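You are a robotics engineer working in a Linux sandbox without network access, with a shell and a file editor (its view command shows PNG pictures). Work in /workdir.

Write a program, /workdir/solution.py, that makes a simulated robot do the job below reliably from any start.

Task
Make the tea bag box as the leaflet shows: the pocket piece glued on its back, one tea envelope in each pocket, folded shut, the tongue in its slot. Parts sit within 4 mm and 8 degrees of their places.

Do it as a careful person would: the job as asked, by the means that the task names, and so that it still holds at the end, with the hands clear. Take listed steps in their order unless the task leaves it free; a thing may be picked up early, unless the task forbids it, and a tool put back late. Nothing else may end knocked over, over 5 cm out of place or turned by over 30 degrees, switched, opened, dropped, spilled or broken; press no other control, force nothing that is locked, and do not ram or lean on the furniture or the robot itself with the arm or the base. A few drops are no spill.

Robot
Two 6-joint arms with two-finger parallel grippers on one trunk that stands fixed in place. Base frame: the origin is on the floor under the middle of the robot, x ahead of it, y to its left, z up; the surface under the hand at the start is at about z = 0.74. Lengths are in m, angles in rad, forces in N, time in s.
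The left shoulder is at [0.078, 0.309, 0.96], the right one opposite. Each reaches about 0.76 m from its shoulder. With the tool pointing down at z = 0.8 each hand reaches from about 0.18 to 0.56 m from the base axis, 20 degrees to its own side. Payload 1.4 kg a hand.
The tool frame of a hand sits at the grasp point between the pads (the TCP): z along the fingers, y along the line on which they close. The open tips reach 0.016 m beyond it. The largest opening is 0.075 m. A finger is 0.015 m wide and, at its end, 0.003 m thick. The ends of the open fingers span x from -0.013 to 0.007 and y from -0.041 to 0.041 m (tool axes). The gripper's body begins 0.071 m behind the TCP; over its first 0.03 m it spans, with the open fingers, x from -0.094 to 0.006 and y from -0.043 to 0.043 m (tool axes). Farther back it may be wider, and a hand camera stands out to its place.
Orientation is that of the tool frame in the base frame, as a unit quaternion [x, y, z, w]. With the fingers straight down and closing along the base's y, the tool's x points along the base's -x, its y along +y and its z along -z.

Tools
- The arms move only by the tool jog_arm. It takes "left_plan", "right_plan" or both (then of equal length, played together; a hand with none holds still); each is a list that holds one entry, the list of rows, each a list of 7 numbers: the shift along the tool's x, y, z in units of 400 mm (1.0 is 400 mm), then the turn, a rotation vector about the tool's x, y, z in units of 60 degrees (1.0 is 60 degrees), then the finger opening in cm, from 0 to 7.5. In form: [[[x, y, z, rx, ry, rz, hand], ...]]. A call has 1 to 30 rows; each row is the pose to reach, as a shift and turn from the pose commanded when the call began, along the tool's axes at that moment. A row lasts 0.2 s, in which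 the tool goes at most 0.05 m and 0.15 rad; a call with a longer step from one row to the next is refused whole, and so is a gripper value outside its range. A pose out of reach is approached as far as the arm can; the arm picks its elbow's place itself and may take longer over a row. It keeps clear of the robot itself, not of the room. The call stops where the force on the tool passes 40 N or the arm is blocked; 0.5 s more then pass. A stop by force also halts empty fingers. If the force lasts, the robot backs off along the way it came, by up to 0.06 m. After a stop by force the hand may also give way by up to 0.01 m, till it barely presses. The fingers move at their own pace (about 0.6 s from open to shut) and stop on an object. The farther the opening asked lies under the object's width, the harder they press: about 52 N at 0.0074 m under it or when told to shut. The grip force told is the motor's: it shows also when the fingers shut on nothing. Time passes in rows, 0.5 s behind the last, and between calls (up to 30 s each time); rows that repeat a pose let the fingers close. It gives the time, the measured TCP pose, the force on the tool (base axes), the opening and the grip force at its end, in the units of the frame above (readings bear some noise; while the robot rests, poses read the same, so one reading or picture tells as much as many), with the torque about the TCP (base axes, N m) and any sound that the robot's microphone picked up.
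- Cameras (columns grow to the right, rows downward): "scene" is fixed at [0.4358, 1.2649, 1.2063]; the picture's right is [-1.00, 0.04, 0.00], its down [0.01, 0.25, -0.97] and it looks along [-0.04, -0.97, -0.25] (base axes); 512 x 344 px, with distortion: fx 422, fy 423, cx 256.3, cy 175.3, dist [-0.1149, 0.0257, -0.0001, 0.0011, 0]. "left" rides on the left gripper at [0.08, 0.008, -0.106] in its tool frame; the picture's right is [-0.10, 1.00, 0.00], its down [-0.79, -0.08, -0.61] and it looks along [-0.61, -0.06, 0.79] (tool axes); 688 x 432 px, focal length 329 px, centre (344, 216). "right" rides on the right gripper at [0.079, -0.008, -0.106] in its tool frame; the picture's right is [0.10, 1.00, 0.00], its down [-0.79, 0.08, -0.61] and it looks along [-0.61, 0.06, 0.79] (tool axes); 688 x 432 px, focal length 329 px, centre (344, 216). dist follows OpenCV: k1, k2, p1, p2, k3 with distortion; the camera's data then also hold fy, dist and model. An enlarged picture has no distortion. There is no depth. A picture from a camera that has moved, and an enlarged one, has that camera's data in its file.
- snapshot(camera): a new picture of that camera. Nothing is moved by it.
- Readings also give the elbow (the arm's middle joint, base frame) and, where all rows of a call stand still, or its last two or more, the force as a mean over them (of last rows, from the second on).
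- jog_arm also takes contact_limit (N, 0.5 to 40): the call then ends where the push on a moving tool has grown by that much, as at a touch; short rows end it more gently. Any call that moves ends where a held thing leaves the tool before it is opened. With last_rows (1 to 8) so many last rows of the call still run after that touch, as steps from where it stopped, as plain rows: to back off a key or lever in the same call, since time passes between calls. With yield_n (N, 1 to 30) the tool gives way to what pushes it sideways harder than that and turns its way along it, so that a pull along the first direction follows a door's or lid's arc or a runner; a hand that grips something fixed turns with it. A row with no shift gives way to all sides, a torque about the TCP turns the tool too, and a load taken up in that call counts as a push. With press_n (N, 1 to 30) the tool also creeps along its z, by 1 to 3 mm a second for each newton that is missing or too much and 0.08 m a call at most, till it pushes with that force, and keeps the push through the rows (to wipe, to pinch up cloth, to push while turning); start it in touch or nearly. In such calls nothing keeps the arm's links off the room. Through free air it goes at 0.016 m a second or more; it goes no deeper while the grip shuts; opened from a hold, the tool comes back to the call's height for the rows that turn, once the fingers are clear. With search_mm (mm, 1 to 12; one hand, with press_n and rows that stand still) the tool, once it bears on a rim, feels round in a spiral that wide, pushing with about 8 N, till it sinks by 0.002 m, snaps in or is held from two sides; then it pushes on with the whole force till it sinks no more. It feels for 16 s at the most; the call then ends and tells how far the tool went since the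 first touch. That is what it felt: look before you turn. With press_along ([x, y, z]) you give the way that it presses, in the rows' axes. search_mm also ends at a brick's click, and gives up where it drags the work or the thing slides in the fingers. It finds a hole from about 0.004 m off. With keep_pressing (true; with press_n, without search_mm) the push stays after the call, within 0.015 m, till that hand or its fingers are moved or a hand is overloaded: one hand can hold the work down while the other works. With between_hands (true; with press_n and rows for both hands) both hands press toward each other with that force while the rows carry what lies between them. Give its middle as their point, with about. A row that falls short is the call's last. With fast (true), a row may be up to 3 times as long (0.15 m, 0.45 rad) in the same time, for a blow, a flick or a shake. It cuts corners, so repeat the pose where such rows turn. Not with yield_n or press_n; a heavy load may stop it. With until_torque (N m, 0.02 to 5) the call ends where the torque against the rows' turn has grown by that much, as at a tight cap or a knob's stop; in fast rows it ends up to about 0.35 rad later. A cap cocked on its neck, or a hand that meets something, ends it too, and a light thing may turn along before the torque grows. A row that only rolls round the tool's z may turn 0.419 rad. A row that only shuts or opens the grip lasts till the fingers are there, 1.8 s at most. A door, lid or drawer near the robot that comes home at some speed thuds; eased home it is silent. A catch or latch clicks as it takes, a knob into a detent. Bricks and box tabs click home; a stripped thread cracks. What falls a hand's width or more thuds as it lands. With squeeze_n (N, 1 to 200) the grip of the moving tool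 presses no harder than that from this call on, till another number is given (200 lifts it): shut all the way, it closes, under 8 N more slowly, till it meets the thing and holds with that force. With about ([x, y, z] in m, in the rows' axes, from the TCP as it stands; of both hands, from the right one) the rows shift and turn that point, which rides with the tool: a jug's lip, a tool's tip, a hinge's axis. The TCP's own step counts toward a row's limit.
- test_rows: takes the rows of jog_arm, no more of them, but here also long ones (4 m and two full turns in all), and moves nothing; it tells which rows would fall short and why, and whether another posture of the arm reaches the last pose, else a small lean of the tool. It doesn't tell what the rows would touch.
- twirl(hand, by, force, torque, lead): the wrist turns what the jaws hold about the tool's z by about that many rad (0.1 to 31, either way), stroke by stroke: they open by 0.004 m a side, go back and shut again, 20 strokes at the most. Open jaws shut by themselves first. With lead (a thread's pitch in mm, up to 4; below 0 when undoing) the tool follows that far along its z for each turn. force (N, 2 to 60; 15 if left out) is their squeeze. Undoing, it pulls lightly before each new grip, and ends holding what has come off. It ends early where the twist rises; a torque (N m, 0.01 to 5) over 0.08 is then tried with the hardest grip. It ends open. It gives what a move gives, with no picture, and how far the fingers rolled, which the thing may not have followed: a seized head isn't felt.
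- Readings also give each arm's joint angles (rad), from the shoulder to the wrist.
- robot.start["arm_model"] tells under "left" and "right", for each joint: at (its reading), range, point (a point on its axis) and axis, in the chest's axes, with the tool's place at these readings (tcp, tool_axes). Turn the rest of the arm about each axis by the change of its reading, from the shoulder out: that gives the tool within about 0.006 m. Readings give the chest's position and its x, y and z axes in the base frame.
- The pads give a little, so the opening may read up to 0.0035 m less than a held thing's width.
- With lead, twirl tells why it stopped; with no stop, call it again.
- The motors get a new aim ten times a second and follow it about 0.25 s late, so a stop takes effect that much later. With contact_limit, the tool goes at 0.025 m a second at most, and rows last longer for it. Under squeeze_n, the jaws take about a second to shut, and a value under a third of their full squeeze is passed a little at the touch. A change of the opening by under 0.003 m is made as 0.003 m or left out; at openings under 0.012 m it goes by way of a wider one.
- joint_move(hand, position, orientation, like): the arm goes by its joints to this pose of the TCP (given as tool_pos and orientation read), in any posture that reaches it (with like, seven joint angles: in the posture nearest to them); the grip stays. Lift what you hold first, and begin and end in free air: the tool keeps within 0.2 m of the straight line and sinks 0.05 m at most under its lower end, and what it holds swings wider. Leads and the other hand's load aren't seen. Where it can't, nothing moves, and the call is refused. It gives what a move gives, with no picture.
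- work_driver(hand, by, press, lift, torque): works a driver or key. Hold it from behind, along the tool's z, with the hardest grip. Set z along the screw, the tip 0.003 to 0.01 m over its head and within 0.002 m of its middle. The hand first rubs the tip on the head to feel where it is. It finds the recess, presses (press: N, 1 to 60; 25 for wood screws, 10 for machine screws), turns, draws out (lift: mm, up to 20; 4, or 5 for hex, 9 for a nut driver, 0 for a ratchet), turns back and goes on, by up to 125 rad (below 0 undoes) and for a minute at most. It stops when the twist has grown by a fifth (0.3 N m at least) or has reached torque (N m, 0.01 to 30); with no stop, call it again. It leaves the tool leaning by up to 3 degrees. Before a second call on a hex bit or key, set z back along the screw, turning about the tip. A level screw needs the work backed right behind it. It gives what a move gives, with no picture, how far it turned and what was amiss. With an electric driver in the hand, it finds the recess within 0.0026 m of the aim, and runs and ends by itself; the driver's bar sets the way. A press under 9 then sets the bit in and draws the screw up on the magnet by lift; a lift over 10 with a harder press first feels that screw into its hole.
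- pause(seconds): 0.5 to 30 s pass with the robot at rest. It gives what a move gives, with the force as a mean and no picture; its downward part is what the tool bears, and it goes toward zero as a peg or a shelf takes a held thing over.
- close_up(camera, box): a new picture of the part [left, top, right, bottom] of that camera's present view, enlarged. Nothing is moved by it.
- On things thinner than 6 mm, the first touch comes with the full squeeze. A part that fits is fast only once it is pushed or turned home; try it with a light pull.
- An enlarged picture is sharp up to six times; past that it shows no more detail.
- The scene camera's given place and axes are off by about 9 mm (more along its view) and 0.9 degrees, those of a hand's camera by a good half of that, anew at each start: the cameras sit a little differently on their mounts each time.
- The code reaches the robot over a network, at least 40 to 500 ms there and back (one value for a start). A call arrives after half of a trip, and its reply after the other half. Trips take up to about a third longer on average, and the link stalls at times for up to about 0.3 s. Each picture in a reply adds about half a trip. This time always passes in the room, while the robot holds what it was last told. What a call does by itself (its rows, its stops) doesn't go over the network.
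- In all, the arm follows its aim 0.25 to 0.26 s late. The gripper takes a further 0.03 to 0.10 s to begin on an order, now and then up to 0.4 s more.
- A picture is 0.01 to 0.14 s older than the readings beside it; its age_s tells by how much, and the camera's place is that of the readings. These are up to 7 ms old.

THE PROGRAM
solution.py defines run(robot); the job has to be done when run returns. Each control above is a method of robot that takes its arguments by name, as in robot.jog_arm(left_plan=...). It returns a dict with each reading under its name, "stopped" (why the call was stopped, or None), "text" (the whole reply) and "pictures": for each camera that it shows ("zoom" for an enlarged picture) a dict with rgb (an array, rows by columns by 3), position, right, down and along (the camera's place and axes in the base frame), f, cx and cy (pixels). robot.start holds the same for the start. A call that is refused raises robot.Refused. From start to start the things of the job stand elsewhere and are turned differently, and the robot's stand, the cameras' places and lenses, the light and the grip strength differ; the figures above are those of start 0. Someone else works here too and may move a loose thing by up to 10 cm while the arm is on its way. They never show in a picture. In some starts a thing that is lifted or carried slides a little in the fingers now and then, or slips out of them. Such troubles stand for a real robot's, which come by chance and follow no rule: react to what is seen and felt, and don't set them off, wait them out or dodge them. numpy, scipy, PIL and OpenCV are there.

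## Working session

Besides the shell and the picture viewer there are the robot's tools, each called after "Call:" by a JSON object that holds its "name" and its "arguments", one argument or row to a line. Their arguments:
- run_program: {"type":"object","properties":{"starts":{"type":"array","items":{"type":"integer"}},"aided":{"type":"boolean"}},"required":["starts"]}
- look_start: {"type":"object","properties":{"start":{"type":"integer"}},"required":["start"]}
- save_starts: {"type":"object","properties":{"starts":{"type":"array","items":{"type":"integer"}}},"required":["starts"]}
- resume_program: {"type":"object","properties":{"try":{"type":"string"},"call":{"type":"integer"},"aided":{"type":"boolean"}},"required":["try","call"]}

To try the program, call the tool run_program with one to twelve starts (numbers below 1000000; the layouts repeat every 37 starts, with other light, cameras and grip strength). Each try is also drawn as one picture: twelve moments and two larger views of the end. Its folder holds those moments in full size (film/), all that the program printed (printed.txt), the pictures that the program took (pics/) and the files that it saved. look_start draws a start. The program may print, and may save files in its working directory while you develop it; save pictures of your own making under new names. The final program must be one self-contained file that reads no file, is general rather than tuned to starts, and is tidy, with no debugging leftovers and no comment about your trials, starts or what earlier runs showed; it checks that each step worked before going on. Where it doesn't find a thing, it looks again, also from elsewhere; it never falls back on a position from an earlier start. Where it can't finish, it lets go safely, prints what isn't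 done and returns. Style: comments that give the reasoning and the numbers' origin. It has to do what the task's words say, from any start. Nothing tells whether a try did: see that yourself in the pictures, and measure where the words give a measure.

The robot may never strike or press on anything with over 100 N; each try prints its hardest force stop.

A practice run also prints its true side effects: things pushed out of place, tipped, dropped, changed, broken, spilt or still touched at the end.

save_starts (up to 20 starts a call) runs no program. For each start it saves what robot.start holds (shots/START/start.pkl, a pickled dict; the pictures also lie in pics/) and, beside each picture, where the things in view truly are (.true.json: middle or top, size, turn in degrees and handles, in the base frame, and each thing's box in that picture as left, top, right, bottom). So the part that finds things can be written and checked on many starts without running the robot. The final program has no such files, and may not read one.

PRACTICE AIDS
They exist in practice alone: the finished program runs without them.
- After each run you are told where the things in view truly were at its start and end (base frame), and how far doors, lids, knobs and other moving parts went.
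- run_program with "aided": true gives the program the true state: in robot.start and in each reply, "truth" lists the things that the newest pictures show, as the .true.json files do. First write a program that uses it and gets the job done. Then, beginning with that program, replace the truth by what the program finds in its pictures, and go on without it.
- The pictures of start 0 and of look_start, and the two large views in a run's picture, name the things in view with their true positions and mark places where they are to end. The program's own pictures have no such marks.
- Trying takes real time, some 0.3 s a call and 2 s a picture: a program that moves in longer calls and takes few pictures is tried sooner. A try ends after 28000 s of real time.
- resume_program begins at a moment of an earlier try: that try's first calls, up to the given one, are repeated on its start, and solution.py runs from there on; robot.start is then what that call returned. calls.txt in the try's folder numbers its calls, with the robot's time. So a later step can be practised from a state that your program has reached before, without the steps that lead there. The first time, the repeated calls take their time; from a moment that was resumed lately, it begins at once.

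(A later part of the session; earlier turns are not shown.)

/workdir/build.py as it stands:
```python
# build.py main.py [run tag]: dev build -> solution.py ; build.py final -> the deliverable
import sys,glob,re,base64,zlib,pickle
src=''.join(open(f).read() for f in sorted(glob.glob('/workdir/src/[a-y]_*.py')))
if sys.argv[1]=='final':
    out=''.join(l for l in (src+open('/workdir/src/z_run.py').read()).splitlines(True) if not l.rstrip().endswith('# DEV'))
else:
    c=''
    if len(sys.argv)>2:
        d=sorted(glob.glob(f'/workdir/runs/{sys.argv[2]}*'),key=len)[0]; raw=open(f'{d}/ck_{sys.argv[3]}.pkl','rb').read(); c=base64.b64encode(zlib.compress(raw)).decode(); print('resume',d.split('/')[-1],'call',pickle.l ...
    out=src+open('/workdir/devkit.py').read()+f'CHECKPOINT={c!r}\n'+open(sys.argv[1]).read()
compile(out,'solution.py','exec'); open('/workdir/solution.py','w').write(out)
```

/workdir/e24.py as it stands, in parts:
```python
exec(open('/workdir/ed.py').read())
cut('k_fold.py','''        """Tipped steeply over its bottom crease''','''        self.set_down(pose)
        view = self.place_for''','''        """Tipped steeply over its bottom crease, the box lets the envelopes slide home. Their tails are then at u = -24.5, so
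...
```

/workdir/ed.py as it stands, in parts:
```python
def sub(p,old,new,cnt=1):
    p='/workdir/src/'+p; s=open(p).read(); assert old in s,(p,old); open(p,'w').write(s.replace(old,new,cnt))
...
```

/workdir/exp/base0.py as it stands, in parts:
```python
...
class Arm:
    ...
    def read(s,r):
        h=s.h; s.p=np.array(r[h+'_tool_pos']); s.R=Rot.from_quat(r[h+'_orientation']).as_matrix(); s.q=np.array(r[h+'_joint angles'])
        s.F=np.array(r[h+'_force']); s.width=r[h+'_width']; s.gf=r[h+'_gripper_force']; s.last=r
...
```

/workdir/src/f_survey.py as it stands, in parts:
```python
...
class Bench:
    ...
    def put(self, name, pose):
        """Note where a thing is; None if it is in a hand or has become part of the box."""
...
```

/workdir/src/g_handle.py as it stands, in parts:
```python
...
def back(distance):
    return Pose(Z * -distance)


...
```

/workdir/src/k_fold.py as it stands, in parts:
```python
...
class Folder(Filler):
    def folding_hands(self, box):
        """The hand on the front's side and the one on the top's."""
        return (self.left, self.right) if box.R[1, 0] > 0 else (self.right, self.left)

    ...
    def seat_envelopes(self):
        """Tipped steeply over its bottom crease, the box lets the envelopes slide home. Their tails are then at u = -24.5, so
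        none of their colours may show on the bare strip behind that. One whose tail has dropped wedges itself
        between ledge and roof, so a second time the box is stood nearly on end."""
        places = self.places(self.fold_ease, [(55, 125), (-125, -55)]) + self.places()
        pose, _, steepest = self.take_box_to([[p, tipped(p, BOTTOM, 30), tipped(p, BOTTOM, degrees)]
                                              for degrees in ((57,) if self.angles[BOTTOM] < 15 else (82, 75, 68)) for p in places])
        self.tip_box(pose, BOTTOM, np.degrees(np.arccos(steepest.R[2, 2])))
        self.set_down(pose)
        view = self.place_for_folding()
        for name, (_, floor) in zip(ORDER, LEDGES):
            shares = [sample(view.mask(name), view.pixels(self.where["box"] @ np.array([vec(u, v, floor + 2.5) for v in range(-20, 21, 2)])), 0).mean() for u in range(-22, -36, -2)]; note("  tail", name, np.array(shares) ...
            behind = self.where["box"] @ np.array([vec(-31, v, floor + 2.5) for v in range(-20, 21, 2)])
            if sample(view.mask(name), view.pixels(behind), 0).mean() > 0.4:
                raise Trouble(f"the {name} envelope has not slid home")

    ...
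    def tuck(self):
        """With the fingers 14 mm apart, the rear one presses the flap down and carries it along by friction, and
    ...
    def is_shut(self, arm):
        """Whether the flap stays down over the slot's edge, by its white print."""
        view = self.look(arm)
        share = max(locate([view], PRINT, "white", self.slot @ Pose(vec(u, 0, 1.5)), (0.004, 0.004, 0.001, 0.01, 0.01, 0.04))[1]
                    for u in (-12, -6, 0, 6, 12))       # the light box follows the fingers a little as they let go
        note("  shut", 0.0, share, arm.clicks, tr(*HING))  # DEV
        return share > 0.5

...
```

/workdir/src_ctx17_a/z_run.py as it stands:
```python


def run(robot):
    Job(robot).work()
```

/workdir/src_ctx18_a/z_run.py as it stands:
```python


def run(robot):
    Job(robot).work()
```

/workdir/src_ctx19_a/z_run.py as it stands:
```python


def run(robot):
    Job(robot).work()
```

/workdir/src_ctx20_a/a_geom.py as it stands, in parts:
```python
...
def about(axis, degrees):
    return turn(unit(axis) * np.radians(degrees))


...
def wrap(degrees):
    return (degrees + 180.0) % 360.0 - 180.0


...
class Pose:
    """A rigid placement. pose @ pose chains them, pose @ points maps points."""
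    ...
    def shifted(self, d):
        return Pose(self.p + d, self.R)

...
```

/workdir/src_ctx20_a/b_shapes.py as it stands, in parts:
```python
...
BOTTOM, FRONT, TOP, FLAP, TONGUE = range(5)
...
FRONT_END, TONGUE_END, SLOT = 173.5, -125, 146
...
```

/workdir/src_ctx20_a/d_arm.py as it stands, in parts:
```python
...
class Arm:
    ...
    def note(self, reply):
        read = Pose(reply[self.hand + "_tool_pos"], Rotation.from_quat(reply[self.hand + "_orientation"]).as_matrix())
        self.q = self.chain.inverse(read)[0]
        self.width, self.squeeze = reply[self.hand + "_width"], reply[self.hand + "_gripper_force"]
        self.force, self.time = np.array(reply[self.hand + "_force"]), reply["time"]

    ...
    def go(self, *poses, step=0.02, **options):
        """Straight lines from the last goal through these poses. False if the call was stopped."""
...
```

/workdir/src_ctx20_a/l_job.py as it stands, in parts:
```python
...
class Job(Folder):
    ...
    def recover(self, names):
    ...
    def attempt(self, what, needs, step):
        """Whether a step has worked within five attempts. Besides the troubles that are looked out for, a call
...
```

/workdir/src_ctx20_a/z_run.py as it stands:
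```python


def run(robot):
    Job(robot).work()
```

```bash
cd /workdir && cat o; echo; ./o 118_start87 250 | grep -E "tipped|TROUBLE|box \[|sight|tail purple" | tail -32; cat devkit.py | head -70
```

```text
#!/bin/bash
# print the log of the newest (or the named) run
d=$(ls -d /workdir/runs/${1}* | tail -1); echo $d; grep -v ' spot \| view \|   left \|   right \|^    \| sight \| unmoved \|  ease ' $d/out.txt | cut -c1-${2:-200}

#355 t433   box [('left', 1), ('left', 3), ('right', 6)] ([404.4  53.7 741.5] mm, [ 0.   0.  74.3] deg)
#389 t478   tipped box=[407.  37. 766.]/164.0/32 envelope=[ 582. -160.  782.]/-87.0/90 envelope=[ 403. -171.  782.]/-87.0/90 envelope=[ 492. -165.  782.]/-87.0/90 bottom=0.1 top=32.2 flap=1.3 tongue=0.0 front=0.0 [-2.3 3.2 2.1]
#423 t529 TROUBLE put the green envelope in the right hand was stopped on its way box=[408.  45. 741.]/164.0/0 piece=[408.  45. 759.]/164.0/0 envelope=[ 492. -396.  812.]/141.0/12 envelope=[ 402. -171.  782.]/-87.0/90 envelope=[ 492. -165.  782.]/-87
#737 t869   box [('left', 2), ('left', 5)] ([439.9  94.1 741.5] mm, [  -0.    -0.  -126.3] deg)
#787 t939   tipped box=[432.  68. 779.]/-37.0/56 envelope=[427.  62. 774.]/-37.0/56 envelope=[421.  56. 779.]/-37.0/56 envelope=[428.  62. 804.]/-37.0/47 bottom=55.9 top=13.8 front=1.1 flap=1.3 tongue=0.0 [-0.8 2.3 0.7]
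#793 t950   box [('left', 0), ('left', 2), ('left', 4), ('left', 6), ('right', 3), ('right', 7)] ([409.   89.9 741.5] mm, [  0.    0.  -85.2] deg)
#828 t1002   tail purple [0. 0. 0. 0. 0.05 1. 1. ] box=[412.  80. 741.]/4.0/0 envelope=[412.  71. 745.]/4.0/0 envelope=[411.  71. 754.]/4.0/0 envelope=[411.  97. 761.]/4.0/9
#828 t1002 TROUBLE slide the envelopes home the purple envelope has not slid home box=[412.  80. 741.]/4.0/0 piece=[412.  80. 759.]/4.0/0 envelope=[412.  71. 745.]/4.0/0 envelope=[411.  71. 754.]/4.0/0 envelope=[411.  97. 761.]/4.0/9 top=13.6 flap=1.
#840 t1022   box [('left', 2), ('left', 6)] ([439.9  94.1 741.5] mm, [  -0.    -0.  -126.3] deg)
#863 t1062   tipped box=[433.  68. 779.]/-37.0/56 envelope=[427.  62. 774.]/-37.0/56 envelope=[422.  57. 779.]/-37.0/56 envelope=[429.  62. 804.]/-37.0/47 bottom=56.0 top=13.6 front=1.0 flap=1.2 tongue=0.0 [-0.8 1.8 1.3]
#869 t1073   box [('left', 0), ('left', 2), ('left', 4), ('left', 6), ('right', 3), ('right', 7)] ([383.5  78.9 741.5] mm, [  0.    0.  -77.4] deg)
#907 t1125   tail purple [0. 0. 0. 0. 0.05 1. 1. ] box=[387.  70. 741.]/12.0/0 envelope=[389.  61. 745.]/12.0/0 envelope=[387.  61. 754.]/12.0/0 envelope=[384.  87. 761.]/12.0/9
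#907 t1125 TROUBLE slide the envelopes home the purple envelope has not slid home box=[387.  70. 741.]/12.0/0 piece=[387.  70. 759.]/12.0/0 envelope=[389.  61. 745.]/12.0/0 envelope=[387.  61. 754.]/12.0/0 envelope=[384.  87. 761.]/12.0/9 top=13.1 fl
#919 t1144   box [('left', 6)] ([323.9  72.5 741.5] mm, [  0.    0.  -89.8] deg)
#946 t1188   tipped box=[330.  42. 779.]/-1.0/57 envelope=[329.  33. 774.]/-1.0/57 envelope=[328.  26. 779.]/-1.0/57 envelope=[330.  35. 804.]/-1.0/47 bottom=56.6 top=13.1 front=0.9 flap=1.1 tongue=0.0 [-1.9 4.7 1.7]
#959 t1208   tail purple [0. 0. 0. 0. 0.1 1. 1. ] box=[328.  65. 741.]/-1.0/0 envelope=[327.  56. 745.]/-1.0/0 envelope=[325.  56. 754.]/-1.0/0 envelope=[328.  82. 761.]/-1.0/9
#959 t1208 TROUBLE slide the envelopes home the purple envelope has not slid home box=[328.  65. 741.]/-1.0/0 piece=[328.  65. 759.]/-1.0/0 envelope=[327.  56. 745.]/-1.0/0 envelope=[325.  56. 754.]/-1.0/0 envelope=[328.  82. 761.]/-1.0/9 top=13.1 fl
#970 t1226   box [('left', 6)] ([323.9  72.5 741.5] mm, [  0.    0.  -89.8] deg)
#998 t1270   tipped box=[330.  42. 780.]/-1.0/57 envelope=[329.  34. 774.]/-1.0/57 envelope=[327.  26. 779.]/-1.0/57 envelope=[329.  35. 805.]/-1.0/47 bottom=56.3 top=13.1 front=1.0 flap=1.1 tongue=0.0 [-2.1 2.7 1.6]
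#1008 t1288   tail purple [0. 0. 0. 0. 0.1 1. 1. ] box=[328.  65. 741.]/0.0/0 envelope=[327.  56. 745.]/0.0/0 envelope=[326.  56. 754.]/0.0/0 envelope=[328.  83. 761.]/0.0/9
#1008 t1288 TROUBLE slide the envelopes home the purple envelope has not slid home box=[328.  65. 741.]/0.0/0 piece=[328.  65. 759.]/0.0/0 envelope=[327.  56. 745.]/0.0/0 envelope=[326.  56. 754.]/0.0/0 envelope=[328.  83. 761.]/0.0/9 top=13.1 flap=1
#1020 t1306   box [('left', 6)] ([323.9  72.5 741.5] mm, [  0.    0.  -89.8] deg)
#1050 t1354   tipped box=[331.  42. 779.]/-1.0/56 envelope=[330.  33. 774.]/-1.0/56 envelope=[328.  26. 779.]/-1.0/56 envelope=[331.  35. 804.]/-1.0/47 bottom=56.3 top=13.1 front=1.0 flap=1.1 tongue=0.0 [-1.8 3.3 0.3]
#1062 t1373   tail purple [0. 0. 0. 0. 0.1 1. 1. ] box=[329.  66. 741.]/0.0/0 envelope=[328.  57. 745.]/-1.0/0 envelope=[326.  57. 754.]/-1.0/0 envelope=[329.  83. 761.]/-1.0/9
#1062 t1373 TROUBLE slide the envelopes home the purple envelope has not slid home box=[329.  66. 741.]/0.0/0 piece=[329.  66. 759.]/-1.0/0 envelope=[328.  57. 745.]/-1.0/0 envelope=[326.  57. 754.]/-1.0/0 envelope=[329.  83. 761.]/-1.0/9 top=13.0 fl

# ---------------- DEV HARNESS ----------------
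import pickle,base64,zlib,traceback,sys,time
np.set_printoptions(precision=2,suppress=True,linewidth=200)
_out=open('out.txt','w'); _R=[None]
def note(*a):
    r=_R[0]; print('#%d t%.0f'%(r.n,r.t),*[(' '.join(str(x).split()) if isinstance(x,np.ndarray) else round(float(x),4) if isinstance(x,(float,np.floating)) else x) for x in a],file=_out,flush=True)
class Log:
    def __init__(s,robot,n=0):
        s.r=robot; s.start=robot.start; s.Refused=robot.Refused; s.log=[]; s.n=n; s.t=robot.start.get('time',0); s.truth=robot.start.get('truth'); s.pics=0
    def __getattr__(s,name):
        def f(**kw):
            s.n+=1; r=getattr(s.r,name)(**kw); s.t=r.get('time',s.t)
            if r.get('truth'): s.truth=r['truth']
            ex=[l for l in r['text'].split('\n') if not l.startswith(('time','left','right','chest','taken','stops so far')) and 'times; it has' not in l or 'out of reach' in l]
            if ex: note('   !!',ex)
            s.log.append((s.n,name,kw,{k:v for k,v in r.items() if k not in('pictures','text')})); return r
        return f
def things():
    T=_R[0].truth or []; return T['things'] if isinstance(T,dict) else T
def tr(*names):
    return ' '.join(t['name'].split()[-1]+'='+(str(t['now']) if 'now' in t else '%s/%s/%s'%(np.array(t['centre'])*1000,t.get('yaw'),t.get('tilt'))) for t in things() if any(t['name'].endswith(n) for n in names))
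HING=('box','bottom','front','top','flap','tongue')
def enc(o):
    if isinstance(o,Pose): return ('POSE',o.p,o.R)
    if isinstance(o,dict): return {k:enc(v) for k,v in o.items()}
    if isinstance(o,(list,tuple)): return type(o)(enc(v) for v in o)
    return o
def dec(o):
    if isinstance(o,tuple) and len(o)==3 and isinstance(o[0],str) and o[0]=='POSE': return Pose(o[1],o[2])
    if isinstance(o,dict): return {k:dec(v) for k,v in o.items()}
    if isinstance(o,(list,tuple)): return type(o)(dec(v) for v in o)
    return o
def armstate(a): return enc({k:v for k,v in vars(a).items() if k not in('robot','chain')})
def ck(job,tag):
    st=dict(n=_R[0].n,t=_R[0].t,model=job.model_,arms={h:armstate(a) for h,a in job.arms.items()},blocks=enc(job.room.blocks),
            job=enc({k:v for k,v in vars(job).items() if k not in('robot','arms','left','right','room','model_','pictured')}))
    pickle.dump(st,open(f'ck_{tag}.pkl','wb')); note('== checkpoint',tag)
def restore(cls,robot,st):
    job=cls.__new__(cls); job.robot=robot; job.arms={}; job.model_=st['model']
    for h in('left','right'):
        a=job.arms[h]=Arm.__new__(Arm); a.robot=robot; a.chain=Chain(st['model'],h); vars(a).update(dec(st['arms'][h]))
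    job.left,job.right=job.arms['left'],job.arms['right']; job.room=Room(job.arms); job.room.blocks=dec(st['blocks']); vars(job).update(dec(st['job'])); job.pictured={}; return job
_views=[]
_vinit=View.__init__
def _vi(s,arm,picture,whole=None):
    _vinit(s,arm,picture,whole); _views.append(dict(n=_R[0].n,zoom=whole is not None,hand=arm.hand,arm=armstate(arm),pos=list(picture['position']),truth=_R[0].truth))
if 'OFFLINE' not in globals(): View.__init__=_vi
def scene(tag,p,w=70):
    robot=_R[0]; c=JOB[0].model_['scene']; d=np.array(p)-c['position']; z=d@c['along']; W,H=c['size']
    u=c['cx']+c['f']*(d@c['right'])/z; v=c['cy']+c['f']*(d@c['down'])/z; hh=w*H/W
    u=np.clip(u,w,W-w); v=np.clip(v,hh,H-hh)
    robot.close_up(camera='scene',box=[int(u-w),int(v-hh),int(u+w),int(v+hh)]); note(tag,tr(*HING))
JOB=[None]; DEBUG=False; TOPVIEW=False
def run(robot):
    cls=globals().get('Job',Bench)
    if CHECKPOINT:
        st=pickle.loads(zlib.decompress(base64.b64decode(CHECKPOINT))); robot=_R[0]=Log(robot,st['n']); robot.t=st['t']; job=restore(cls,robot,st)
    else:
        robot=_R[0]=Log(robot); job=cls(robot); c=robot.start['pictures']['scene']
        job.model_={k:robot.start[k] for k in('arm_model','chest position','chest axes')}
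        job.model_['scene']={**{k:v for k,v in c.items() if k!='rgb'},'size':c['rgb'].shape[1::-1]}
    JOB[0]=job
    try: main(job)
    except Exception: note('CRASH',traceback.format_exc())
    finally: note('end cpu',time.process_time()); pickle.dump({'model':job.model_,'log':robot.log,'views':_views},open('log.pkl','wb'))
def topview(job,arm=None):
    arm=arm or job.left; box=job.where['box']; c=box@vec(-82,0,0); ahead=heading(c-arm.chain.base)
    poses=[facing(c,pointing(ahead+y,p),d) for d in(.2,.23) for p in(-20,-10,0,10,20) for y in(0,20,-20,40,-40,60,-60,80,-80)]
    poses=sorted(poses,key=lambda p:np.linalg.norm((box.inv()@(p@arm.mount()).p-vec(-100,0,200))*(1,.6,.5)))
```

```bash
cd /workdir && python3 - <<'E'
exec(open('/workdir/ed.py').read())
sub('k_fold.py','(82, 75, 68)','(76, 72, 68)')
E
cat > m50.py <<'E'
def main(job):
    for a in job.arms.values(): a.opening=0
    job.angles[BOTTOM]=26; job.angles[FRONT]=1
    job.put('box',Pose((0.412,0.080,0.7415),about(Z,-86)))
    job.recover(['box'])
    job.attempt('seat',['box'],job.seat_envelopes)
E
python3 build.py m50.py 118_start87 s7; cat src/d_arm.py
```

```text
resume 118_start87 call 737


# ------------------------------------------------------------------------------------------------
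# The arms. The readings come from the motors, so the true pose is modelled: an offset in each joint,
# a shift and tilt of the arm's foot, a shift and turn of the camera on its mount, a shift of the hand.
# Bench.calibrate finds these numbers; all poses outside this class are true poses.
# ------------------------------------------------------------------------------------------------
class Trouble(Exception):
    """A step has not worked, or cannot be done as things stand."""


ERROR_SPREAD = np.r_[0.01, [0.04] * 5, [0.008] * 3, [0.015] * 2, [0.005] * 3, [0.008] * 3, 0.0015, 0.0015, 0.004]
# The joints give under the hand's weight, by so many rad for each metre of its lever (measured).
GIVE = np.array([0, 0.017, 0.014, 0.08, 0.09, 0])
FRICTION = 2.5      # N; in free air the upward force reads up to so much, from the joints' friction
# Balls (x, y, z, radius in mm, tool frame) that cover the hand's body, its motor and its camera.
HAND_BALLS = np.array([(x, y, -82, 27) for x in (-70, -44, -16) for y in (-26, 26)]
                      + [(-44, 0, z, 36) for z in (-115, -145, -175)]
                      + [(80, 0, -106, 25), (50, 0, -116, 14), (20, 0, -124, 14)]) * MM

FINGER_BALLS = np.array([(x, 0.8 * r, z, r) for x, z, r in (
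    (-3, 11, 4), (-3, -5, 8), (-22, -8, 8), (-5, -30, 12), (-42, -30, 12), (-5, -50, 14), (-75, -52, 14))]) * MM


class Arm:
    clicks = 0          # how many have been heard
    refused = False     # whether the robot cut the last move short to keep clear of itself

    def __init__(self, robot, hand):
        self.robot, self.hand, self.chain = robot, hand, Chain(robot.start, hand)
        self.error = np.zeros(len(ERROR_SPREAD))
        self.note(robot.start)
        picture = robot.start["pictures"][hand]
        axes = Rotation.from_matrix(np.transpose([picture["right"], picture["down"], picture["along"]])).as_matrix()
        self.given_mount = self.chain.forward(self.q).inv() @ Pose(picture["position"], axes)
        self.command = self.q           # the joint angles of the pose last commanded
        self.trim = np.zeros(6)         # what has to be commanded on top to arrive, in the joints
        self.goal = self.pose
        self.opening = 7.5 if self.width > 0.07 else 100 * self.width       # as commanded, cm
        self.load = np.zeros((0, 3))    # points of the held thing, in the tool's frame

    def note(self, reply):
        read = Pose(reply[self.hand + "_tool_pos"], Rotation.from_quat(reply[self.hand + "_orientation"]).as_matrix())
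        self.q = self.chain.inverse(read)[0]
        self.width, self.squeeze = reply[self.hand + "_width"], reply[self.hand + "_gripper_force"]
        self.force, self.time = np.array(reply[self.hand + "_force"]), reply["time"]

    def offsets(self, q, error):
        """True minus read joint angles."""
        tool, points, axes = self.chain.forward(q, True)
        lever = tool @ vec(-35, 0, -95) - points
        return error[:6] + GIVE * (lever[:, 0] * axes[:, 1] - lever[:, 1] * axes[:, 0])

    def foot(self, error):
        R = turn(np.r_[error[9:11], 0])
        return Pose(self.chain.base - R @ self.chain.base + error[6:9], R)

    def tool(self, q, error=None):
        error = self.error if error is None else error
        return self.foot(error) @ self.chain.forward(q + self.offsets(q, error)) @ Pose(error[17:])

    def mount(self, error=None):
        return self.given_mount.nudged((self.error if error is None else error)[11:17])

    def camera(self, q, error=None):
        return self.tool(q, error) @ self.mount(error)

    @property
    def pose(self):
        return self.tool(self.q)

    @property
    def gripping(self):
        return self.squeeze > 1.5 and self.width > 0.002

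    def joints_for(self, pose):
        """The readings at which the tool truly has this pose."""
        q, room = self.chain.inverse(self.foot(self.error).inv() @ pose @ Pose(-self.error[17:]))
        if room < -0.1 or self.room(pose) < -0.01:
            raise Trouble(f"the {self.hand} hand cannot reach {pose}")
        return q - self.offsets(q, self.error)

    def room(self, pose):
        """How far (rad) the pose is from the end of the arm's range, whichever way it is read. The robot also keeps the
        camera 94 mm from the arm's first axis, or less above the shoulder (measured): 5 mm of that count as 0.1 rad."""
        q, room = self.chain.inverse(self.foot(self.error).inv() @ pose @ Pose(-self.error[17:]))
        spare = np.linalg.norm((pose @ self.given_mount.p - self.chain.base)[:2]) - 0.094
        if spare < 0.05 and room > -0.1:
            camera = self.chain.forward(q - self.offsets(q, self.error)) @ self.given_mount.p
            spare = np.linalg.norm((camera - self.chain.base)[:2]) - 0.094 + 0.4 * max(0, camera[2] - self.chain.shoulder[1])
        q = q - self.error[:6]
        return min(room, np.min(q - self.chain.limits[:, 0]), np.min(self.chain.limits[:, 1] - q), 20 * spare)

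    def balls(self, q, opening=None):
        """Balls (x, y, z, radius) at these joint angles: those of the hand's body and the forearm,
        and those of the fingers and their load."""
        tool, points, _ = self.chain.forward(q + self.error[:6], True)
        tool, points = self.foot(self.error) @ tool @ Pose(self.error[17:]), self.foot(self.error) @ points
        half = (self.width if opening is None else opening) / 2
        fingers = np.r_[FINGER_BALLS + (0, half, 0, 0), (FINGER_BALLS + (0, half, 0, 0)) * (1, -1, 1, 1),
                        np.c_[self.load, np.zeros(len(self.load))]]
        links = [(*points[4], 0.042), (*points[3], 0.045)] + [
            (*(points[3] + (points[2] - points[3]) * s), 0.036) for s in (0.25, 0.5, 0.75, 1)]
        return np.r_[np.c_[tool @ HAND_BALLS[:, :3], HAND_BALLS[:, 3]], links], np.c_[tool @ fingers[:, :3], fingers[:, 3]]

    def bulk(self):
        return np.concatenate(self.balls(self.q))

    def play(self, path, **options):
        """Command these joint angles, one a row. False if the call was stopped or fell short."""
        for first in range(0, len(path), 30):
            origin, part = self.chain.forward(self.command).inv(), path[first:first + 30]
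            steps = [origin @ self.chain.forward(q) for q in part]
            rows = [[*map(float, step.p / 0.4), *map(float, rotvec(step.R) / np.radians(60)), float(self.opening)]
                    for step in steps]
            reply = self.robot.jog_arm(**{self.hand + "_plan": [rows]}, **options)
            self.note(reply)
            self.clicks += "heard: click" in reply["text"]
            self.refused = "out of reach" in reply["text"]
            if reply["stopped"] or self.refused:
                self.command, self.goal = self.q, self.pose
                return False
            self.command = part[-1]
        return True

    def through(self, joints, step=0.03, **options):
        """Pass through these joint readings, in rows of at most step and 0.12 rad (the limit is 0.15)."""
        path, low, high = [self.command], self.chain.limits[:, 0] + 0.005, self.chain.limits[:, 1] - 0.005
        for q in joints:
            a, b = path[-1], np.clip(q + self.trim, low, high)
            poses = [self.chain.forward(a + (b - a) * s) for s in np.linspace(0, 1, 6)]
            moves = np.array([n.minus(p) for p, n in zip(poses, poses[1:])]) * 5
            rows = int(max(np.linalg.norm(moves[:, :3], axis=1).max() / step,
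                           np.linalg.norm(moves[:, 3:], axis=1).max() / 0.12)) + 1
            path += [a + (b - a) * (i + 1) / rows for i in range(rows)]
        self.goal = self.tool(joints[-1])
        return self.play(path[1:], **options)

    def go(self, *poses, step=0.02, **options):
        """Straight lines from the last goal through these poses. False if the call was stopped."""
        joints, at = [], self.goal
        for pose in poses:
            d = pose.minus(at)
            count = int(max(np.linalg.norm(d[:3]) / step, np.linalg.norm(d[3:]) / 0.1) * 1.05) + 1
            joints += [self.joints_for(at.nudged(d * (i + 1) / count)) for i in range(count)]
            at = pose
        done = self.through(joints, step * 1.5, **options)
        if done:
            self.goal = poses[-1]
        return done

    def settle(self, within=0.0005, tries=5):
        """The joints' friction leaves the tool off its goal: add what is missing to the command."""
        goal = self.goal
        for _ in range(tries):
            miss = goal.minus(self.pose)
            if np.linalg.norm(miss[:3]) < within and np.linalg.norm(miss[3:]) < within * 20:
                break
            self.trim = np.clip(self.trim + 0.8 * (self.joints_for(goal) - self.q), -0.025, 0.025)
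            if not self.go(goal):
                break

    def alight(self, pose):
        """Come down to a pose from 10 mm above it, with every joint on the move. The friction then leaves the
        tool off by much the same each time, so that a few repeats bring it to within some tenths of a mm."""
        q = self.joints_for(pose)
        above = self.joints_for(pose.shifted(Z * 0.01)) - q
        above = np.where(above > -0.003, np.maximum(above, 0.015), np.minimum(above, -0.015))
        self.play([q + self.trim + above * s for s in (0.5, 1, 1, 0.75, 0.5, 0.25, 0, 0)])
        self.rest()
        self.goal, self.trim = pose, np.clip(self.trim + 0.4 * (q - self.q), -0.025, 0.025)

    def creep(self, *poses, step=0.006):
        """Along straight lines in short calls, each of which makes up for the lag of the one before."""
        for pose in poses:
            start, d = self.goal, pose.minus(self.goal)
            count = int(max(np.linalg.norm(d[:3]) / step, np.linalg.norm(d[3:]) / (10 * step))) + 1
            for i in range(count):
                self.trim = np.clip(self.trim + 0.5 * (self.joints_for(self.goal) - self.q), -0.03, 0.03)
                if not self.go(start.nudged(d * (i + 1) / count), step=step / 2):
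                    raise Trouble(f"the {self.hand} hand was stopped")

    def press(self, force, reach):
        """Step down until the tool pushes with this force; False if nothing is met within reach.
        The push lasts until the next move."""
        start = self.pose.p[2]
        while self.force[2] < force + FRICTION and start - self.pose.p[2] < reach and start - self.goal.p[2] < reach + 0.02:
            self.go(self.goal.shifted(Z * -0.0015))
        self.goal = Pose((*self.goal.p[:2], self.pose.p[2]), self.goal.R)
        return self.force[2] >= force + FRICTION

    def fingers(self, cm, **options):
        """Set the opening and wait until the fingers have stopped."""
        self.opening = cm
        for _ in range(8):
            before = self.width
            self.play([self.command] * 2, **options)
            if abs(self.width - before) < 0.0003 if self.squeeze > 1.5 else abs(self.width - cm / 100) < 0.0012:
                break

    def rest(self):
        """The arm creeps on for a second or so after a move: wait until it stands."""
        for _ in range(6):
            before = self.q
            self.note(self.robot.pause(seconds=0.5))
            if np.abs(self.q - before).max() < 0.002:
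                break

    def look(self):
        """A picture; it is older than its readings, so the arm has to be at rest."""
        self.rest()
        return View(self, self.robot.snapshot(camera=self.hand)["pictures"][self.hand])
```

Call:
{"name": "resume_program", "arguments": {
  "try": "118_start87",
  "call": 828,
  "aided": true
}}

```text
start 87: the program ran to its end; ended at 1024 s after 12 calls; force stops 0; side effects: none; picture: runs/120_start87/film.png
truly, at the start (base frame, m): tea bag box middle [0.501, 0.066, 0.741], turned 134.0 degrees; pleated pocket piece middle [0.425, 0.306, 0.792], turned -74.0 degrees; tea envelope middle [0.582, -0.16, 0.782], turned -87.0 degrees; tea envelope middle [0.403, -0.171, 0.782], turned -87.0 degrees; tea envelope middle [0.492, -0.165, 0.782], turned -87.0 degrees; sachet board middle [0.492, -0.165, 0.753], turned -87.0 degrees; glue board middle [0.48, 0.322, 0.765], turned -74.0 degrees; tea bag box tongue middle [0.414, -0.017, 0.741], turned to 0.0 degrees (shut 90.0, open 0.0); tea bag box top middle [0.453, 0.02, 0.741], turned to 0.0 degrees (shut 90.0, open 0.0); craft glue middle [0.562, 0.344, 0.814], turned -74.0 degrees; tea bag box flap middle [0.428, -0.004, 0.741], turned to 0.0 degrees (shut 90.0, open 0.0); tea bag box bottom middle [0.548, 0.111, 0.741], turned to 0.0 degrees (shut 90.0, open 0.0); tea bag box front middle [0.594, 0.154, 0.741], turned to 0.0 degrees (shut 90.0, open 0.0)
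truly, at the end (base frame, m): tea bag box middle [0.412, 0.08, 0.741], turned 4.0 degrees; pleated pocket piece middle [0.412, 0.08, 0.759], turned 4.0 degrees; tea envelope middle [0.412, 0.071, 0.745], turned 4.0 degrees; tea envelope middle [0.411, 0.071, 0.754], turned 4.0 degrees; tea envelope middle [0.411, 0.097, 0.761], turned 4.0 degrees; tea bag box front middle [0.422, -0.041, 0.774], turned to 0.0 degrees (shut 90.0, open 0.0); tea bag box bottom middle [0.417, 0.016, 0.749], turned to 24.0 degrees (shut 90.0, open 0.0); sachet board middle [0.492, -0.165, 0.753], turned -87.0 degrees; tea bag box top middle [0.407, 0.145, 0.745], turned to 13.6 degrees (shut 90.0, open 0.0); tea bag box flap middle [0.404, 0.178, 0.754], turned to 1.2 degrees (shut 90.0, open 0.0); tea bag box tongue middle [0.403, 0.197, 0.759], turned to 0.0 degrees (shut 90.0, open 0.0); leaflet middle [0.82, 0.137, 0.873], turned -96.0 degrees; glue board middle [0.48, 0.321, 0.765], turned -74.0 degrees; craft glue middle [0.561, 0.344, 0.814], turned -75.0 degrees
truly, parts that move: tea bag box tongue turns from 90 (shut) to 0 (open) degrees: 0 at the start, 0 to 0 on the way, 0 at the end; tea bag box top turns from 90 (shut) to 0 (open) degrees: 0 at the start, 0 to 13.8 on the way, 13.6 at the end; tea bag box flap turns from 90 (shut) to 0 (open) degrees: 0 at the start, 0 to 1.3 on the way, 1.2 at the end; tea bag box bottom turns from 90 (shut) to 0 (open) degrees: 0 at the start, 0 to 56 on the way, 24 at the end; tea bag box front turns from 90 (shut) to 0 (open) degrees: 0 at the start, 0 to 1.1 on the way, 0 at the end
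```

```bash
cd /workdir; ./o 120 250 | grep -E "tipped|TROUBLE|CRASH|box \[|tail purple" | tail -32
```

```text
#749 t1024 CRASH Traceback (most recent call last):
```

```bash
cd /workdir && tail -30 runs/120*/out.txt | cut -c1-220
```

```text
#745 t1018    !! ['right hand out of reach, approached as far as the arm can: row 5 (row 5: joint 4 at its end (1 is at the shoulder); short by 0.027 m and 0.07 rad)']
#748 t1022   ease look at the box 3.2379
#749 t1024    !! ["left hand out of reach, approached as far as the arm can: row 8 (row 8: the arm can't take that pose from this posture; short by 0.007 m and 0.017 rad)"]
#749 t1024 CRASH Traceback (most recent call last):
  File "solution.py", line 2627, in run
    try: main(job)
         ~~~~^^^^^
  File "solution.py", line 2662, in main
    job.recover(['box'])
    ~~~~~~~~~~~^^^^^^^^^
  File "solution.py", line 2524, in recover
    elif not self.find_folded(self.folding_hands(self.where["box"])[1]):
             ~~~~~~~~~~~~~~~~^^^^^^^^^^^^^^^^^^^^^^^^^^^^^^^^^^^^^^^^^^
  File "solution.py", line 2170, in find_folded
    view = self.close_look(arm, "box")
  File "solution.py", line 1152, in close_look
    self.room.travel(arm, first_good(poses, lambda p: self.room.ease(arm, [p], beside=beside) / 1.5, f"look at the {name}"))
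    ~~~~~~~~~~~~~~~~^^^^^^^^^^^^^^^^^^^^^^^^^^^^^^^^^^^^^^^^^^^^^^^^^^^^^^^^^^^^^^^^^^^^^^^^^^^^^^^^^^^^^^^^^^^^^^^^^^^^^^^^
  File "solution.py", line 950, in travel
    raise Trouble(f"the {arm.hand} hand was stopped on its way")
<run_path>.Trouble: the left hand was stopped on its way

#749 t1024 end cpu 0.9952
```

```bash
cd /workdir && cat > m50.py <<'E'
def main(job):
    for a in job.arms.values():
        r=job.robot.pause(seconds=0.5); a.note(r); q=a.q.copy()
        r=job.robot.joint_move(hand=a.hand,position=list(r[a.hand+'_tool_pos']),orientation=list(r[a.hand+'_orientation']),like=list(r[a.hand+'_joint angles']))
        a.note(r); a.command=q; a.goal=a.pose; a.trim=np.zeros(6); a.opening=0
    job.angles[BOTTOM]=26; job.angles[FRONT]=1
    job.put('box',Pose((0.412,0.080,0.7415),about(Z,-86)))
    job.recover(['box'])
    job.attempt('seat',['box'],job.seat_envelopes)
E
python3 build.py m50.py 118_start87 s7; wc -l src/*.py
```

```text
resume 118_start87 call 737
   149 src/a_geom.py
   122 src/b_shapes.py
   336 src/c_eyes.py
   212 src/d_arm.py
   131 src/e_room.py
   349 src/f_survey.py
   227 src/g_handle.py
   340 src/h_glue.py
   113 src/i_box.py
    99 src/j_fill.py
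   387 src/k_fold.py
    98 src/l_job.py
     4 src/z_run.py
  2567 total
```

Call:
{"name": "resume_program", "arguments": {
  "try": "118_start87",
  "call": 828,
  "aided": true
}}

```text
start 87: the program ran to its end; ended at 1121 s after 80 calls; force stops 0; side effects: none; picture: runs/121_start87/film.png
truly, at the start (base frame, m): tea bag box middle [0.501, 0.066, 0.741], turned 134.0 degrees; pleated pocket piece middle [0.425, 0.306, 0.792], turned -74.0 degrees; tea envelope middle [0.582, -0.16, 0.782], turned -87.0 degrees; tea envelope middle [0.403, -0.171, 0.782], turned -87.0 degrees; tea envelope middle [0.492, -0.165, 0.782], turned -87.0 degrees; sachet board middle [0.492, -0.165, 0.753], turned -87.0 degrees; glue board middle [0.48, 0.322, 0.765], turned -74.0 degrees; tea bag box tongue middle [0.414, -0.017, 0.741], turned to 0.0 degrees (shut 90.0, open 0.0); tea bag box top middle [0.453, 0.02, 0.741], turned to 0.0 degrees (shut 90.0, open 0.0); craft glue middle [0.562, 0.344, 0.814], turned -74.0 degrees; tea bag box flap middle [0.428, -0.004, 0.741], turned to 0.0 degrees (shut 90.0, open 0.0); tea bag box bottom middle [0.548, 0.111, 0.741], turned to 0.0 degrees (shut 90.0, open 0.0); tea bag box front middle [0.594, 0.154, 0.741], turned to 0.0 degrees (shut 90.0, open 0.0)
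truly, at the end (base frame, m): tea bag box middle [0.361, 0.067, 0.741], turned -9.0 degrees; pleated pocket piece middle [0.361, 0.067, 0.759], turned -9.0 degrees; tea envelope middle [0.359, 0.058, 0.745], turned -9.0 degrees; tea envelope middle [0.358, 0.058, 0.754], turned -9.0 degrees; tea envelope middle [0.361, 0.058, 0.763], turned -9.0 degrees; tea bag box top middle [0.372, 0.131, 0.745], turned to 13.0 degrees (shut 90.0, open 0.0); tea bag box flap middle [0.377, 0.165, 0.753], turned to 1.1 degrees (shut 90.0, open 0.0); tea bag box tongue middle [0.38, 0.183, 0.758], turned to 0.0 degrees (shut 90.0, open 0.0); tea bag box bottom middle [0.352, 0.006, 0.752], turned to 34.9 degrees (shut 90.0, open 0.0); tea bag box front middle [0.344, -0.046, 0.788], turned to 0.1 degrees (shut 90.0, open 0.0); glue board middle [0.48, 0.321, 0.765], turned -74.0 degrees; craft glue middle [0.561, 0.344, 0.814], turned -75.0 degrees; sachet board middle [0.492, -0.165, 0.753], turned -87.0 degrees; leaflet middle [0.82, 0.137, 0.873], turned -96.0 degrees
truly, parts that move: tea bag box tongue turns from 90 (shut) to 0 (open) degrees: 0 at the start, 0 to 0 on the way, 0 at the end; tea bag box top turns from 90 (shut) to 0 (open) degrees: 0 at the start, 0 to 13.6 on the way, 13 at the end; tea bag box flap turns from 90 (shut) to 0 (open) degrees: 0 at the start, 0 to 1.2 on the way, 1.1 at the end; tea bag box bottom turns from 90 (shut) to 0 (open) degrees: 0 at the start, 0 to 76.2 on the way, 34.9 at the end; tea bag box front turns from 90 (shut) to 0 (open) degrees: 0 at the start, 0 to 0.9 on the way, 0.1 at the end
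```

```bash
cd /workdir; ./o 121 250 | grep -E "tipped|TROUBLE|CRASH|box \[|tail purple" | tail -32
```

```text
#752 t1024   box [('left', 6)] ([439.9  94.1 741.5] mm, [  -0.    -0.  -126.3] deg)
#775 t1062   tipped box=[425.  57. 786.]/-37.0/76 envelope=[412.  37. 782.]/-37.0/75 bottom=76.2 front=0.9 top=13.6 flap=1.2 tongue=0.0 [-1.4 3.9 2.1]
#781 t1073   box [('left', 0), ('left', 2), ('left', 4), ('left', 5), ('left', 6), ('right', 3), ('right', 7)] ([356.1  76.9 741.5] mm, [ -0.   -0.  -98.5] deg)
#817 t1121   tail purple [1. 1. 0.43 0. 0. 0. 0. ] box=[361.  67. 741.]/-9.0/0 envelope=[359.  58. 745.]/-9.0/0 envelope=[358.  58. 754.]/-9.0/0 envelope=[361.  58. 763.]/-9.0/0
```

```bash
cd /workdir && cat > m51.py <<'E'
def main(job):
    holder, arm = job.folding_hands(job.where["box"])
    ok = job.tuck() and job.is_shut(arm)
    note("ok", ok)
    holder.go(holder.goal.shifted(Z * 0.012), holder.goal.shifted(Z * 0.012) @ back(0.06), step=0.006)
    note("shut", job.is_shut(arm))
E
for s in 92 93 90; do python3 build.py m51.py 118_start$s over; done; for s in 90 92 93; do ./o 118_start$s 220 | grep -E "tuck|home [0-9]|wing|shut 0" | cut -c1-210 | sed 's/box=[^ ]* *[^ ]* *[^ ]* *[^ ]*//' | tail -9; done
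```

```text
resume 118_start92 call 962
resume 118_start93 call 957
resume 118_start90 call 993
#1017 t1127   tuck -12.0 9 [-11.01 10.42 8.74] gap 0.0 root -1.5922  flap=75.9 front=89.6 bottom=91.2 top=88.9 [-1.6 0.5 1.2]
#1023 t1131   tuck -12.8124 9 [-15.13 9.46 9.48] gap 0.9 root -5.5354  flap=79.9 bottom=91.2 front=89.6 top=83.9 [ 2.4 -2.5 -0.4]
#1030 t1136   tuck -15.2308 5.4 [-14.49 11.19 5.86] gap 2.0 root -4.4707  flap=88.3 bottom=91.2 front=89.6 top=83.1 [-2.6 1.2 1. ]
#1032 t1138   home 0 5.2 [-4.54 11.55 4.22]  flap=90.0 front=89.6 bottom=91.2 top=86.1
#1034 t1139   home 0.5 4.4 [-4.28 11.39 3.69]  flap=91.3 front=89.6 bottom=91.2 top=86.1
#1036 t1140   home 1 3.4 [-4.19 11.36 3.68]  flap=91.5 front=89.6 bottom=91.2 top=86.0
#1038 t1141   home 2.5 3.4 [-3.42 10.66 3.09]  flap=92.2 front=89.6 bottom=91.2 top=86.4
#1045 t1148   shut 0.0 0.8411 1  front=89.6 tongue=72.5 flap=92.2 top=90.2
#1048 t1153   shut 0.0 0.8411 1  tongue=72.5 front=89.6 top=90.2 bottom=91.2
#992 t1548   tuck -13.5021 9 [-13.94 10.2 9.41] gap 0.0 root -3.0256  flap=74.1 front=89.9 bottom=90.9 top=87.5 [-2.1 1. 0.6]
#999 t1556   tuck -15.7398 9 [-16.29 10.03 8.68] gap 2.2 root -5.2333  flap=79.8 front=89.9 bottom=90.9 top=83.9 [ 2. -1.4 0.2]
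#1005 t1563   tuck -15.0914 5.4 [-15.29 11.45 5.47] gap 2.3 root -3.7419  flap=87.5 front=89.9 bottom=90.9 top=84.1 [-0.6 -0.1 1.6]
#1009 t1567   tuck -13.991 5.4 [-14.9 11.39 4.85] gap 2.1 root -3.3344  flap=90.0 front=89.9 bottom=90.9 top=84.6 [-1.8 1.6 1.2]
#1011 t1569   home 0 5.2 [-6.58 11.2 4.38]  flap=88.8 front=89.9 bottom=90.9 top=85.8
#1013 t1571   home 0.5 4.4 [-6.03 11.17 3.74]  tongue=73.8 front=89.9 bottom=90.9 top=87.0
#1015 t1573   home 1 3.4 [-4.48 11.11 2.67]  tongue=73.8 front=89.9 bottom=90.9 top=88.6
#1022 t1583   shut 0.0 0.8273 1  bottom=90.9 tongue=73.8 flap=91.7 top=90.6
#1026 t1590   shut 0.0 0.8304 1  tongue=73.8 front=89.9 top=90.6 bottom=90.9
#994 t1137   tuck -14.5417 9 [-15.45 10.8 9.36] gap 1.8 root -4.1526  flap=72.8 bottom=91.3 front=89.4 top=86.0 [-2.1 0.3 1.3]
#1000 t1142   tuck -14.6464 5.4 [-15.39 11.02 4.79] gap 2.1 root -3.1404  tongue=77.8 front=89.4 bottom=91.3 top=84.5 [ 1.5 -0.1 0.8]
#1002 t1143   home 0 5.2 [-6.96 10.34 4.31]  tongue=77.8 front=89.4 bottom=91.3 top=85.1
#1004 t1144   home 0.5 4.4 [-6.27 10.94 4.01]  tongue=77.8 front=89.4 bottom=91.3 top=85.8
#1006 t1145   home 1 3.4 [-5.55 10.94 3.79]  tongue=77.8 front=89.4 bottom=91.3 top=87.1
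#1008 t1146   home 2.5 3.4 [-3.71 10.8 3.38]  tongue=77.8 front=89.4 bottom=91.3 top=89.2
#1010 t1147   home 4 3.2 [-3.27 10.81 2.93]  tongue=77.8 front=89.4 bottom=91.3 top=89.4
#1018 t1155   shut 0.0 0.8053 1  front=89.4 tongue=77.8 flap=91.9 top=90.5
#1021 t1160   shut 0.0 0.8142 1  tongue=77.8 front=89.4 top=90.5 bottom=91.3
```

Call:
{"name": "resume_program", "arguments": {
  "try": "118_start90",
  "call": 993,
  "aided": true
}}

```text
start 90: the program ran to its end; ended at 1146 s after 43 calls; force stops 0; side effects: none; picture: runs/122_start90/film.png
truly, at the start (base frame, m): tea bag box middle [0.474, -0.082, 0.741], turned 53.0 degrees; pleated pocket piece middle [0.413, 0.212, 0.792], turned -66.0 degrees; tea envelope middle [0.583, -0.325, 0.782], turned -83.0 degrees; tea envelope middle [0.405, -0.346, 0.782], turned -83.0 degrees; tea envelope middle [0.494, -0.335, 0.782], turned -83.0 degrees; tea bag box tongue middle [0.378, -0.01, 0.741], turned to 0.0 degrees (shut 90.0, open 0.0); tea bag box flap middle [0.394, -0.021, 0.741], turned to 0.0 degrees (shut 90.0, open 0.0); tea bag box top middle [0.421, -0.042, 0.741], turned to 0.0 degrees (shut 90.0, open 0.0); tea bag box bottom middle [0.526, -0.122, 0.741], turned to 0.0 degrees (shut 90.0, open 0.0); glue board middle [0.466, 0.236, 0.765], turned -66.0 degrees; craft glue middle [0.543, 0.271, 0.814], turned -66.0 degrees; tea bag box front middle [0.576, -0.16, 0.741], turned to 0.0 degrees (shut 90.0, open 0.0); sachet board middle [0.494, -0.335, 0.753], turned -83.0 degrees
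truly, at the end (base frame, m): tea bag box middle [0.383, -0.057, 0.741], turned 19.0 degrees; pleated pocket piece middle [0.384, -0.057, 0.759], turned 19.0 degrees; tea envelope middle [0.387, -0.065, 0.763], turned 19.0 degrees; tea bag box flap middle [0.373, -0.028, 0.78], turned to 91.1 degrees (shut 90.0, open 0.0); tea bag box tongue middle [0.378, -0.043, 0.775], turned to 90.8 degrees (shut 90.0, open 0.0); tea bag box front middle [0.383, -0.058, 0.778], turned to 89.6 degrees (shut 90.0, open 0.0); tea bag box top middle [0.368, -0.014, 0.761], turned to 91.2 degrees (shut 90.0, open 0.0); tea bag box bottom middle [0.397, -0.1, 0.76], turned to 91.1 degrees (shut 90.0, open 0.0); sachet board middle [0.494, -0.335, 0.753], turned -83.0 degrees; glue board middle [0.466, 0.236, 0.765], turned -66.0 degrees; craft glue middle [0.543, 0.27, 0.814], turned -66.0 degrees; leaflet middle [0.856, -0.161, 0.873], turned -92.0 degrees
truly, parts that move: tea bag box tongue turns from 90 (shut) to 0 (open) degrees: 0 at the start, 0 to 159.9 on the way, 90.8 at the end; tea bag box flap turns from 90 (shut) to 0 (open) degrees: 0 at the start, -1.4 to 91.1 on the way, 91.1 at the end; tea bag box top turns from 90 (shut) to 0 (open) degrees: 0 at the start, 0 to 91.7 on the way, 91.2 at the end; tea bag box bottom turns from 90 (shut) to 0 (open) degrees: 0 at the start, 0 to 91.2 on the way, 91.1 at the end; tea bag box front turns from 90 (shut) to 0 (open) degrees: 0 at the start, 0 to 89.6 on the way, 89.6 at the end
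```

```bash
cd /workdir; ./o 122 220 | grep -E "tuck|home [0-9]|wing|shut|ok|CRASH" | cut -c1-210 | sed 's/box=[^ ]* *[^ ]* *[^ ]* *[^ ]*//' | tail -22; python3 build.py m51.py 118_start93 over
```

```text
#1017 t1127   tuck -12.0 9 [-12.61 10.13 6.99] gap 1.4 root -1.7437  flap=83.0 front=89.6 bottom=91.2 top=87.8 [ 0. 0. -0.4]
#1024 t1132   tuck -11.5106 5.4 [-11.31 10.9 6.44] gap 1.7 root -1.3892  tongue=90.8 front=89.6 bottom=91.2 top=87.9 [ 1.4 -0.5 0.2]
#1033 t1141   shut 0.0 0.785 1  front=89.6 tongue=90.8 flap=91.1 top=91.2
#1033 t1141 ok True
#1036 t1146   shut 0.0 0.7736 1  tongue=90.8 front=89.6 top=91.2 bottom=91.1
#1036 t1146 shut True
resume 118_start93 call 957
```

```bash
cd /workdir && cp -r src src_ctx21_a && python3 build.py final && wc solution.py && (python3 -m pyflakes solution.py || true) && grep -nE "DEBUG|DEV|\bnote\(|\btr\(|\bck\(|truth|open\(|pickle|trial|earlier|start [0-9]" solution.py | head -20; python3 - <<'E'
import ast,re
s=open('/workdir/solution.py').read(); t=ast.parse(s)
names=[n.name for n in ast.walk(t) if isinstance(n,(ast.FunctionDef,ast.ClassDef))]+[x.id for n in t.body if isinstance(n,ast.Assign) for tt in n.targets for x in ast.walk(tt) if isinstance(x,ast.Name)]
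print([n for n in names if len(re.findall(r'\b'+n+r'\b',s))<2])
print(max(map(len,s.split('\n'))), sum(len(l)>140 for l in s.split('\n')))
E
sed -n 1,40p solution.py
```

```text
  2514  17613 138748 solution.py
638:        self.note(robot.start)
648:    def note(self, reply):
723:            self.note(reply)
811:            self.note(self.robot.pause(seconds=0.5))
['wrap', '__matmul__', '__repr__', 'SLOT']
156 10
"""Make the tea bag box as the leaflet shows.

Both arms are first calibrated on pictures of the flat blank, and the other things are found. The left
hand dabs glue on the back panel, puts the bottle back and sets the pocket piece on the glue, watched by
the right hand's camera. The right hand puts the green, the yellow and the purple envelope into the
pockets. Then the bottom and the front are folded over, the tongue is creased, the top and the flap are
folded over, and the tongue is tucked into its slot.

All that is known of the things' places comes from the hands' cameras. Lengths are in m, except in vec()
and where mm are named; angles are in degrees, except those of the joints and of fits.
"""
import contextlib
import copy
import itertools

import cv2
import numpy as np
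from scipy.ndimage import gaussian_filter1d, map_coordinates
from scipy.optimize import least_squares
from scipy.spatial.transform import Rotation

MM = 0.001
X, Y, Z = np.eye(3)


def vec(*mm):
    """A vector in metres from millimetres."""
    return np.array(mm, float) * MM


def unit(v):
    return np.asarray(v, float) / np.linalg.norm(v)


def turn(v):
    """The rotation matrix of a rotation vector (Rodrigues)."""
    return cv2.Rodrigues(np.asarray(v, float))[0]
def about(axis, degrees):
python3.13: No module named pyflakes
```

```bash
cd /workdir && grep -nE -A2 "def wrap|^SLOT\b" src/*.py; grep -nE "\bwrap\(|\bSLOT\b" src/*.py devkit.py dev0.py; awk 'length>135' solution.py
```

```text
src/a_geom.py:48:def wrap(degrees):
src/a_geom.py-49-    return (degrees + 180.0) % 360.0 - 180.0
src/a_geom.py-50-
src/a_geom.py:48:def wrap(degrees):
src/b_shapes.py:60:FRONT_END, TONGUE_END, SLOT = 173.5, -125, 146
        for _, way in sorted(((a + b, out + home[::-1]) for a, out in exits(ends[0]) for b, home in exits(ends[1])), key=lambda entry: entry[0]):
            return "piece" in self.where and 0.06 < np.linalg.norm((p - self.where["piece"].p)[:2]) < 0.25 and -0.1 < dx < 0.2 and 0.14 < dy < 0.42
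                best[name] = max(best[name], self.spot(view, name, STANCES[name][:1] if untouched else None), key=lambda entry: entry[0])
                         in np.random.default_rng(0).uniform((-50, -40, -150, -45, -50, 0.19), (100, 40, 150, 50, 50, 0.35), (2500, 6))]
                       if self.clear_of(blank.shifted(d) @ footprint, ("box",)) > 0.005 and self.placing_grips(blank.shifted(d - 0.01 * unit(d)), 0.3)
                tips(blank.shifted(d), *o[1:]).shifted(Z * h) for d in (0, o[0]) for h in (0, 0.05)], ("box", "table"), 0.0), "fetch the blank")
        return sample(cv2.dilate(view.mask("white"), np.ones((3, 3), np.uint8)), view.pixels(self.where["box"] @ np.array(points)), 0).mean()
        box, camera = locate([view.without(PIECE, box @ piece @ PIECE.points)], FACE, "face", box, [0.005] * 3 + [0.02] * 3)[0], view.camera
            return min(self.room.ease(arm, [p @ grip for p in poses[1:]], ("box", "table"), 0.075), self.grip_ease(arm, "box", poses[0], grip))
            pose, angles, share = max((locate_box([view], self.where["box"], guess, (0.01, 0.01, 0.001, 0.005, 0.005, 0.1), (10, 10, 10, 10, 2))
            holder.creep(*(leaning(self.where["box"], vec(u, 0, w), lean) for u, w, lean in ((-25, 80, -30), (-25, 42, -30), (STRIP, 38, -35))), step=0.012)
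        self.sweep(arm, FLAP, (top + 5, flap + 1, 21.5, -45), (30, 5, 21.5, -45), (90, 6, 21.5, -45), (93, 15, 21.5, -45), (92, 60, 21.5, -26))
        for action, *arguments in [(self.back_off,), *((release, name) for name in self.held), (self.park, self.left), (self.park, self.right)]:
```

```bash
cd /workdir && sed -n 44,52p src/a_geom.py; sed -n 55,64p src/b_shapes.py; python3 - <<'E'
exec(open('/workdir/ed.py').read())
sub('a_geom.py','''def wrap(degrees):
    return (degrees + 180.0) % 360.0 - 180.0


''','')
sub('b_shapes.py','FRONT_END, TONGUE_END, SLOT = 173.5, -125, 146','FRONT_END, TONGUE_END = 173.5, -125')
E
python3 build.py final && python3 -c "import solution" && cp solution.py final_v1.py
```

```text
def rotvec(R):
    return Rotation.from_matrix(R).as_rotvec()


def wrap(degrees):
    return (degrees + 180.0) % 360.0 - 180.0


def heading(v):


# The blank's creases: u of each and the way (+u or -u) in which its wing runs on.
BOTTOM, FRONT, TOP, FLAP, TONGUE = range(5)
CREASES = ((46, 1), (84, 1), (-46, -1), (-86, -1), (-116, -1))
FRONT_END, TONGUE_END, SLOT = 173.5, -125, 146
FLAT, SHUT = np.zeros(5), np.full(5, 90.0)
PANELS = (oblong(-46, 46, 40), oblong(46, 84, 40), oblong(84, FRONT_END, 40), oblong(-86, -46, 40),
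          np.array([(-86, -40), (-86, 40), (-109, 40), (-116, 33), (-116, -33), (-109, -40)], float),
          np.array([(-116, -13.4), (-116, 13.4), (-121, 13.4), (-125, 9.2), (-125, -9.2), (-121, -13.4)]))
```

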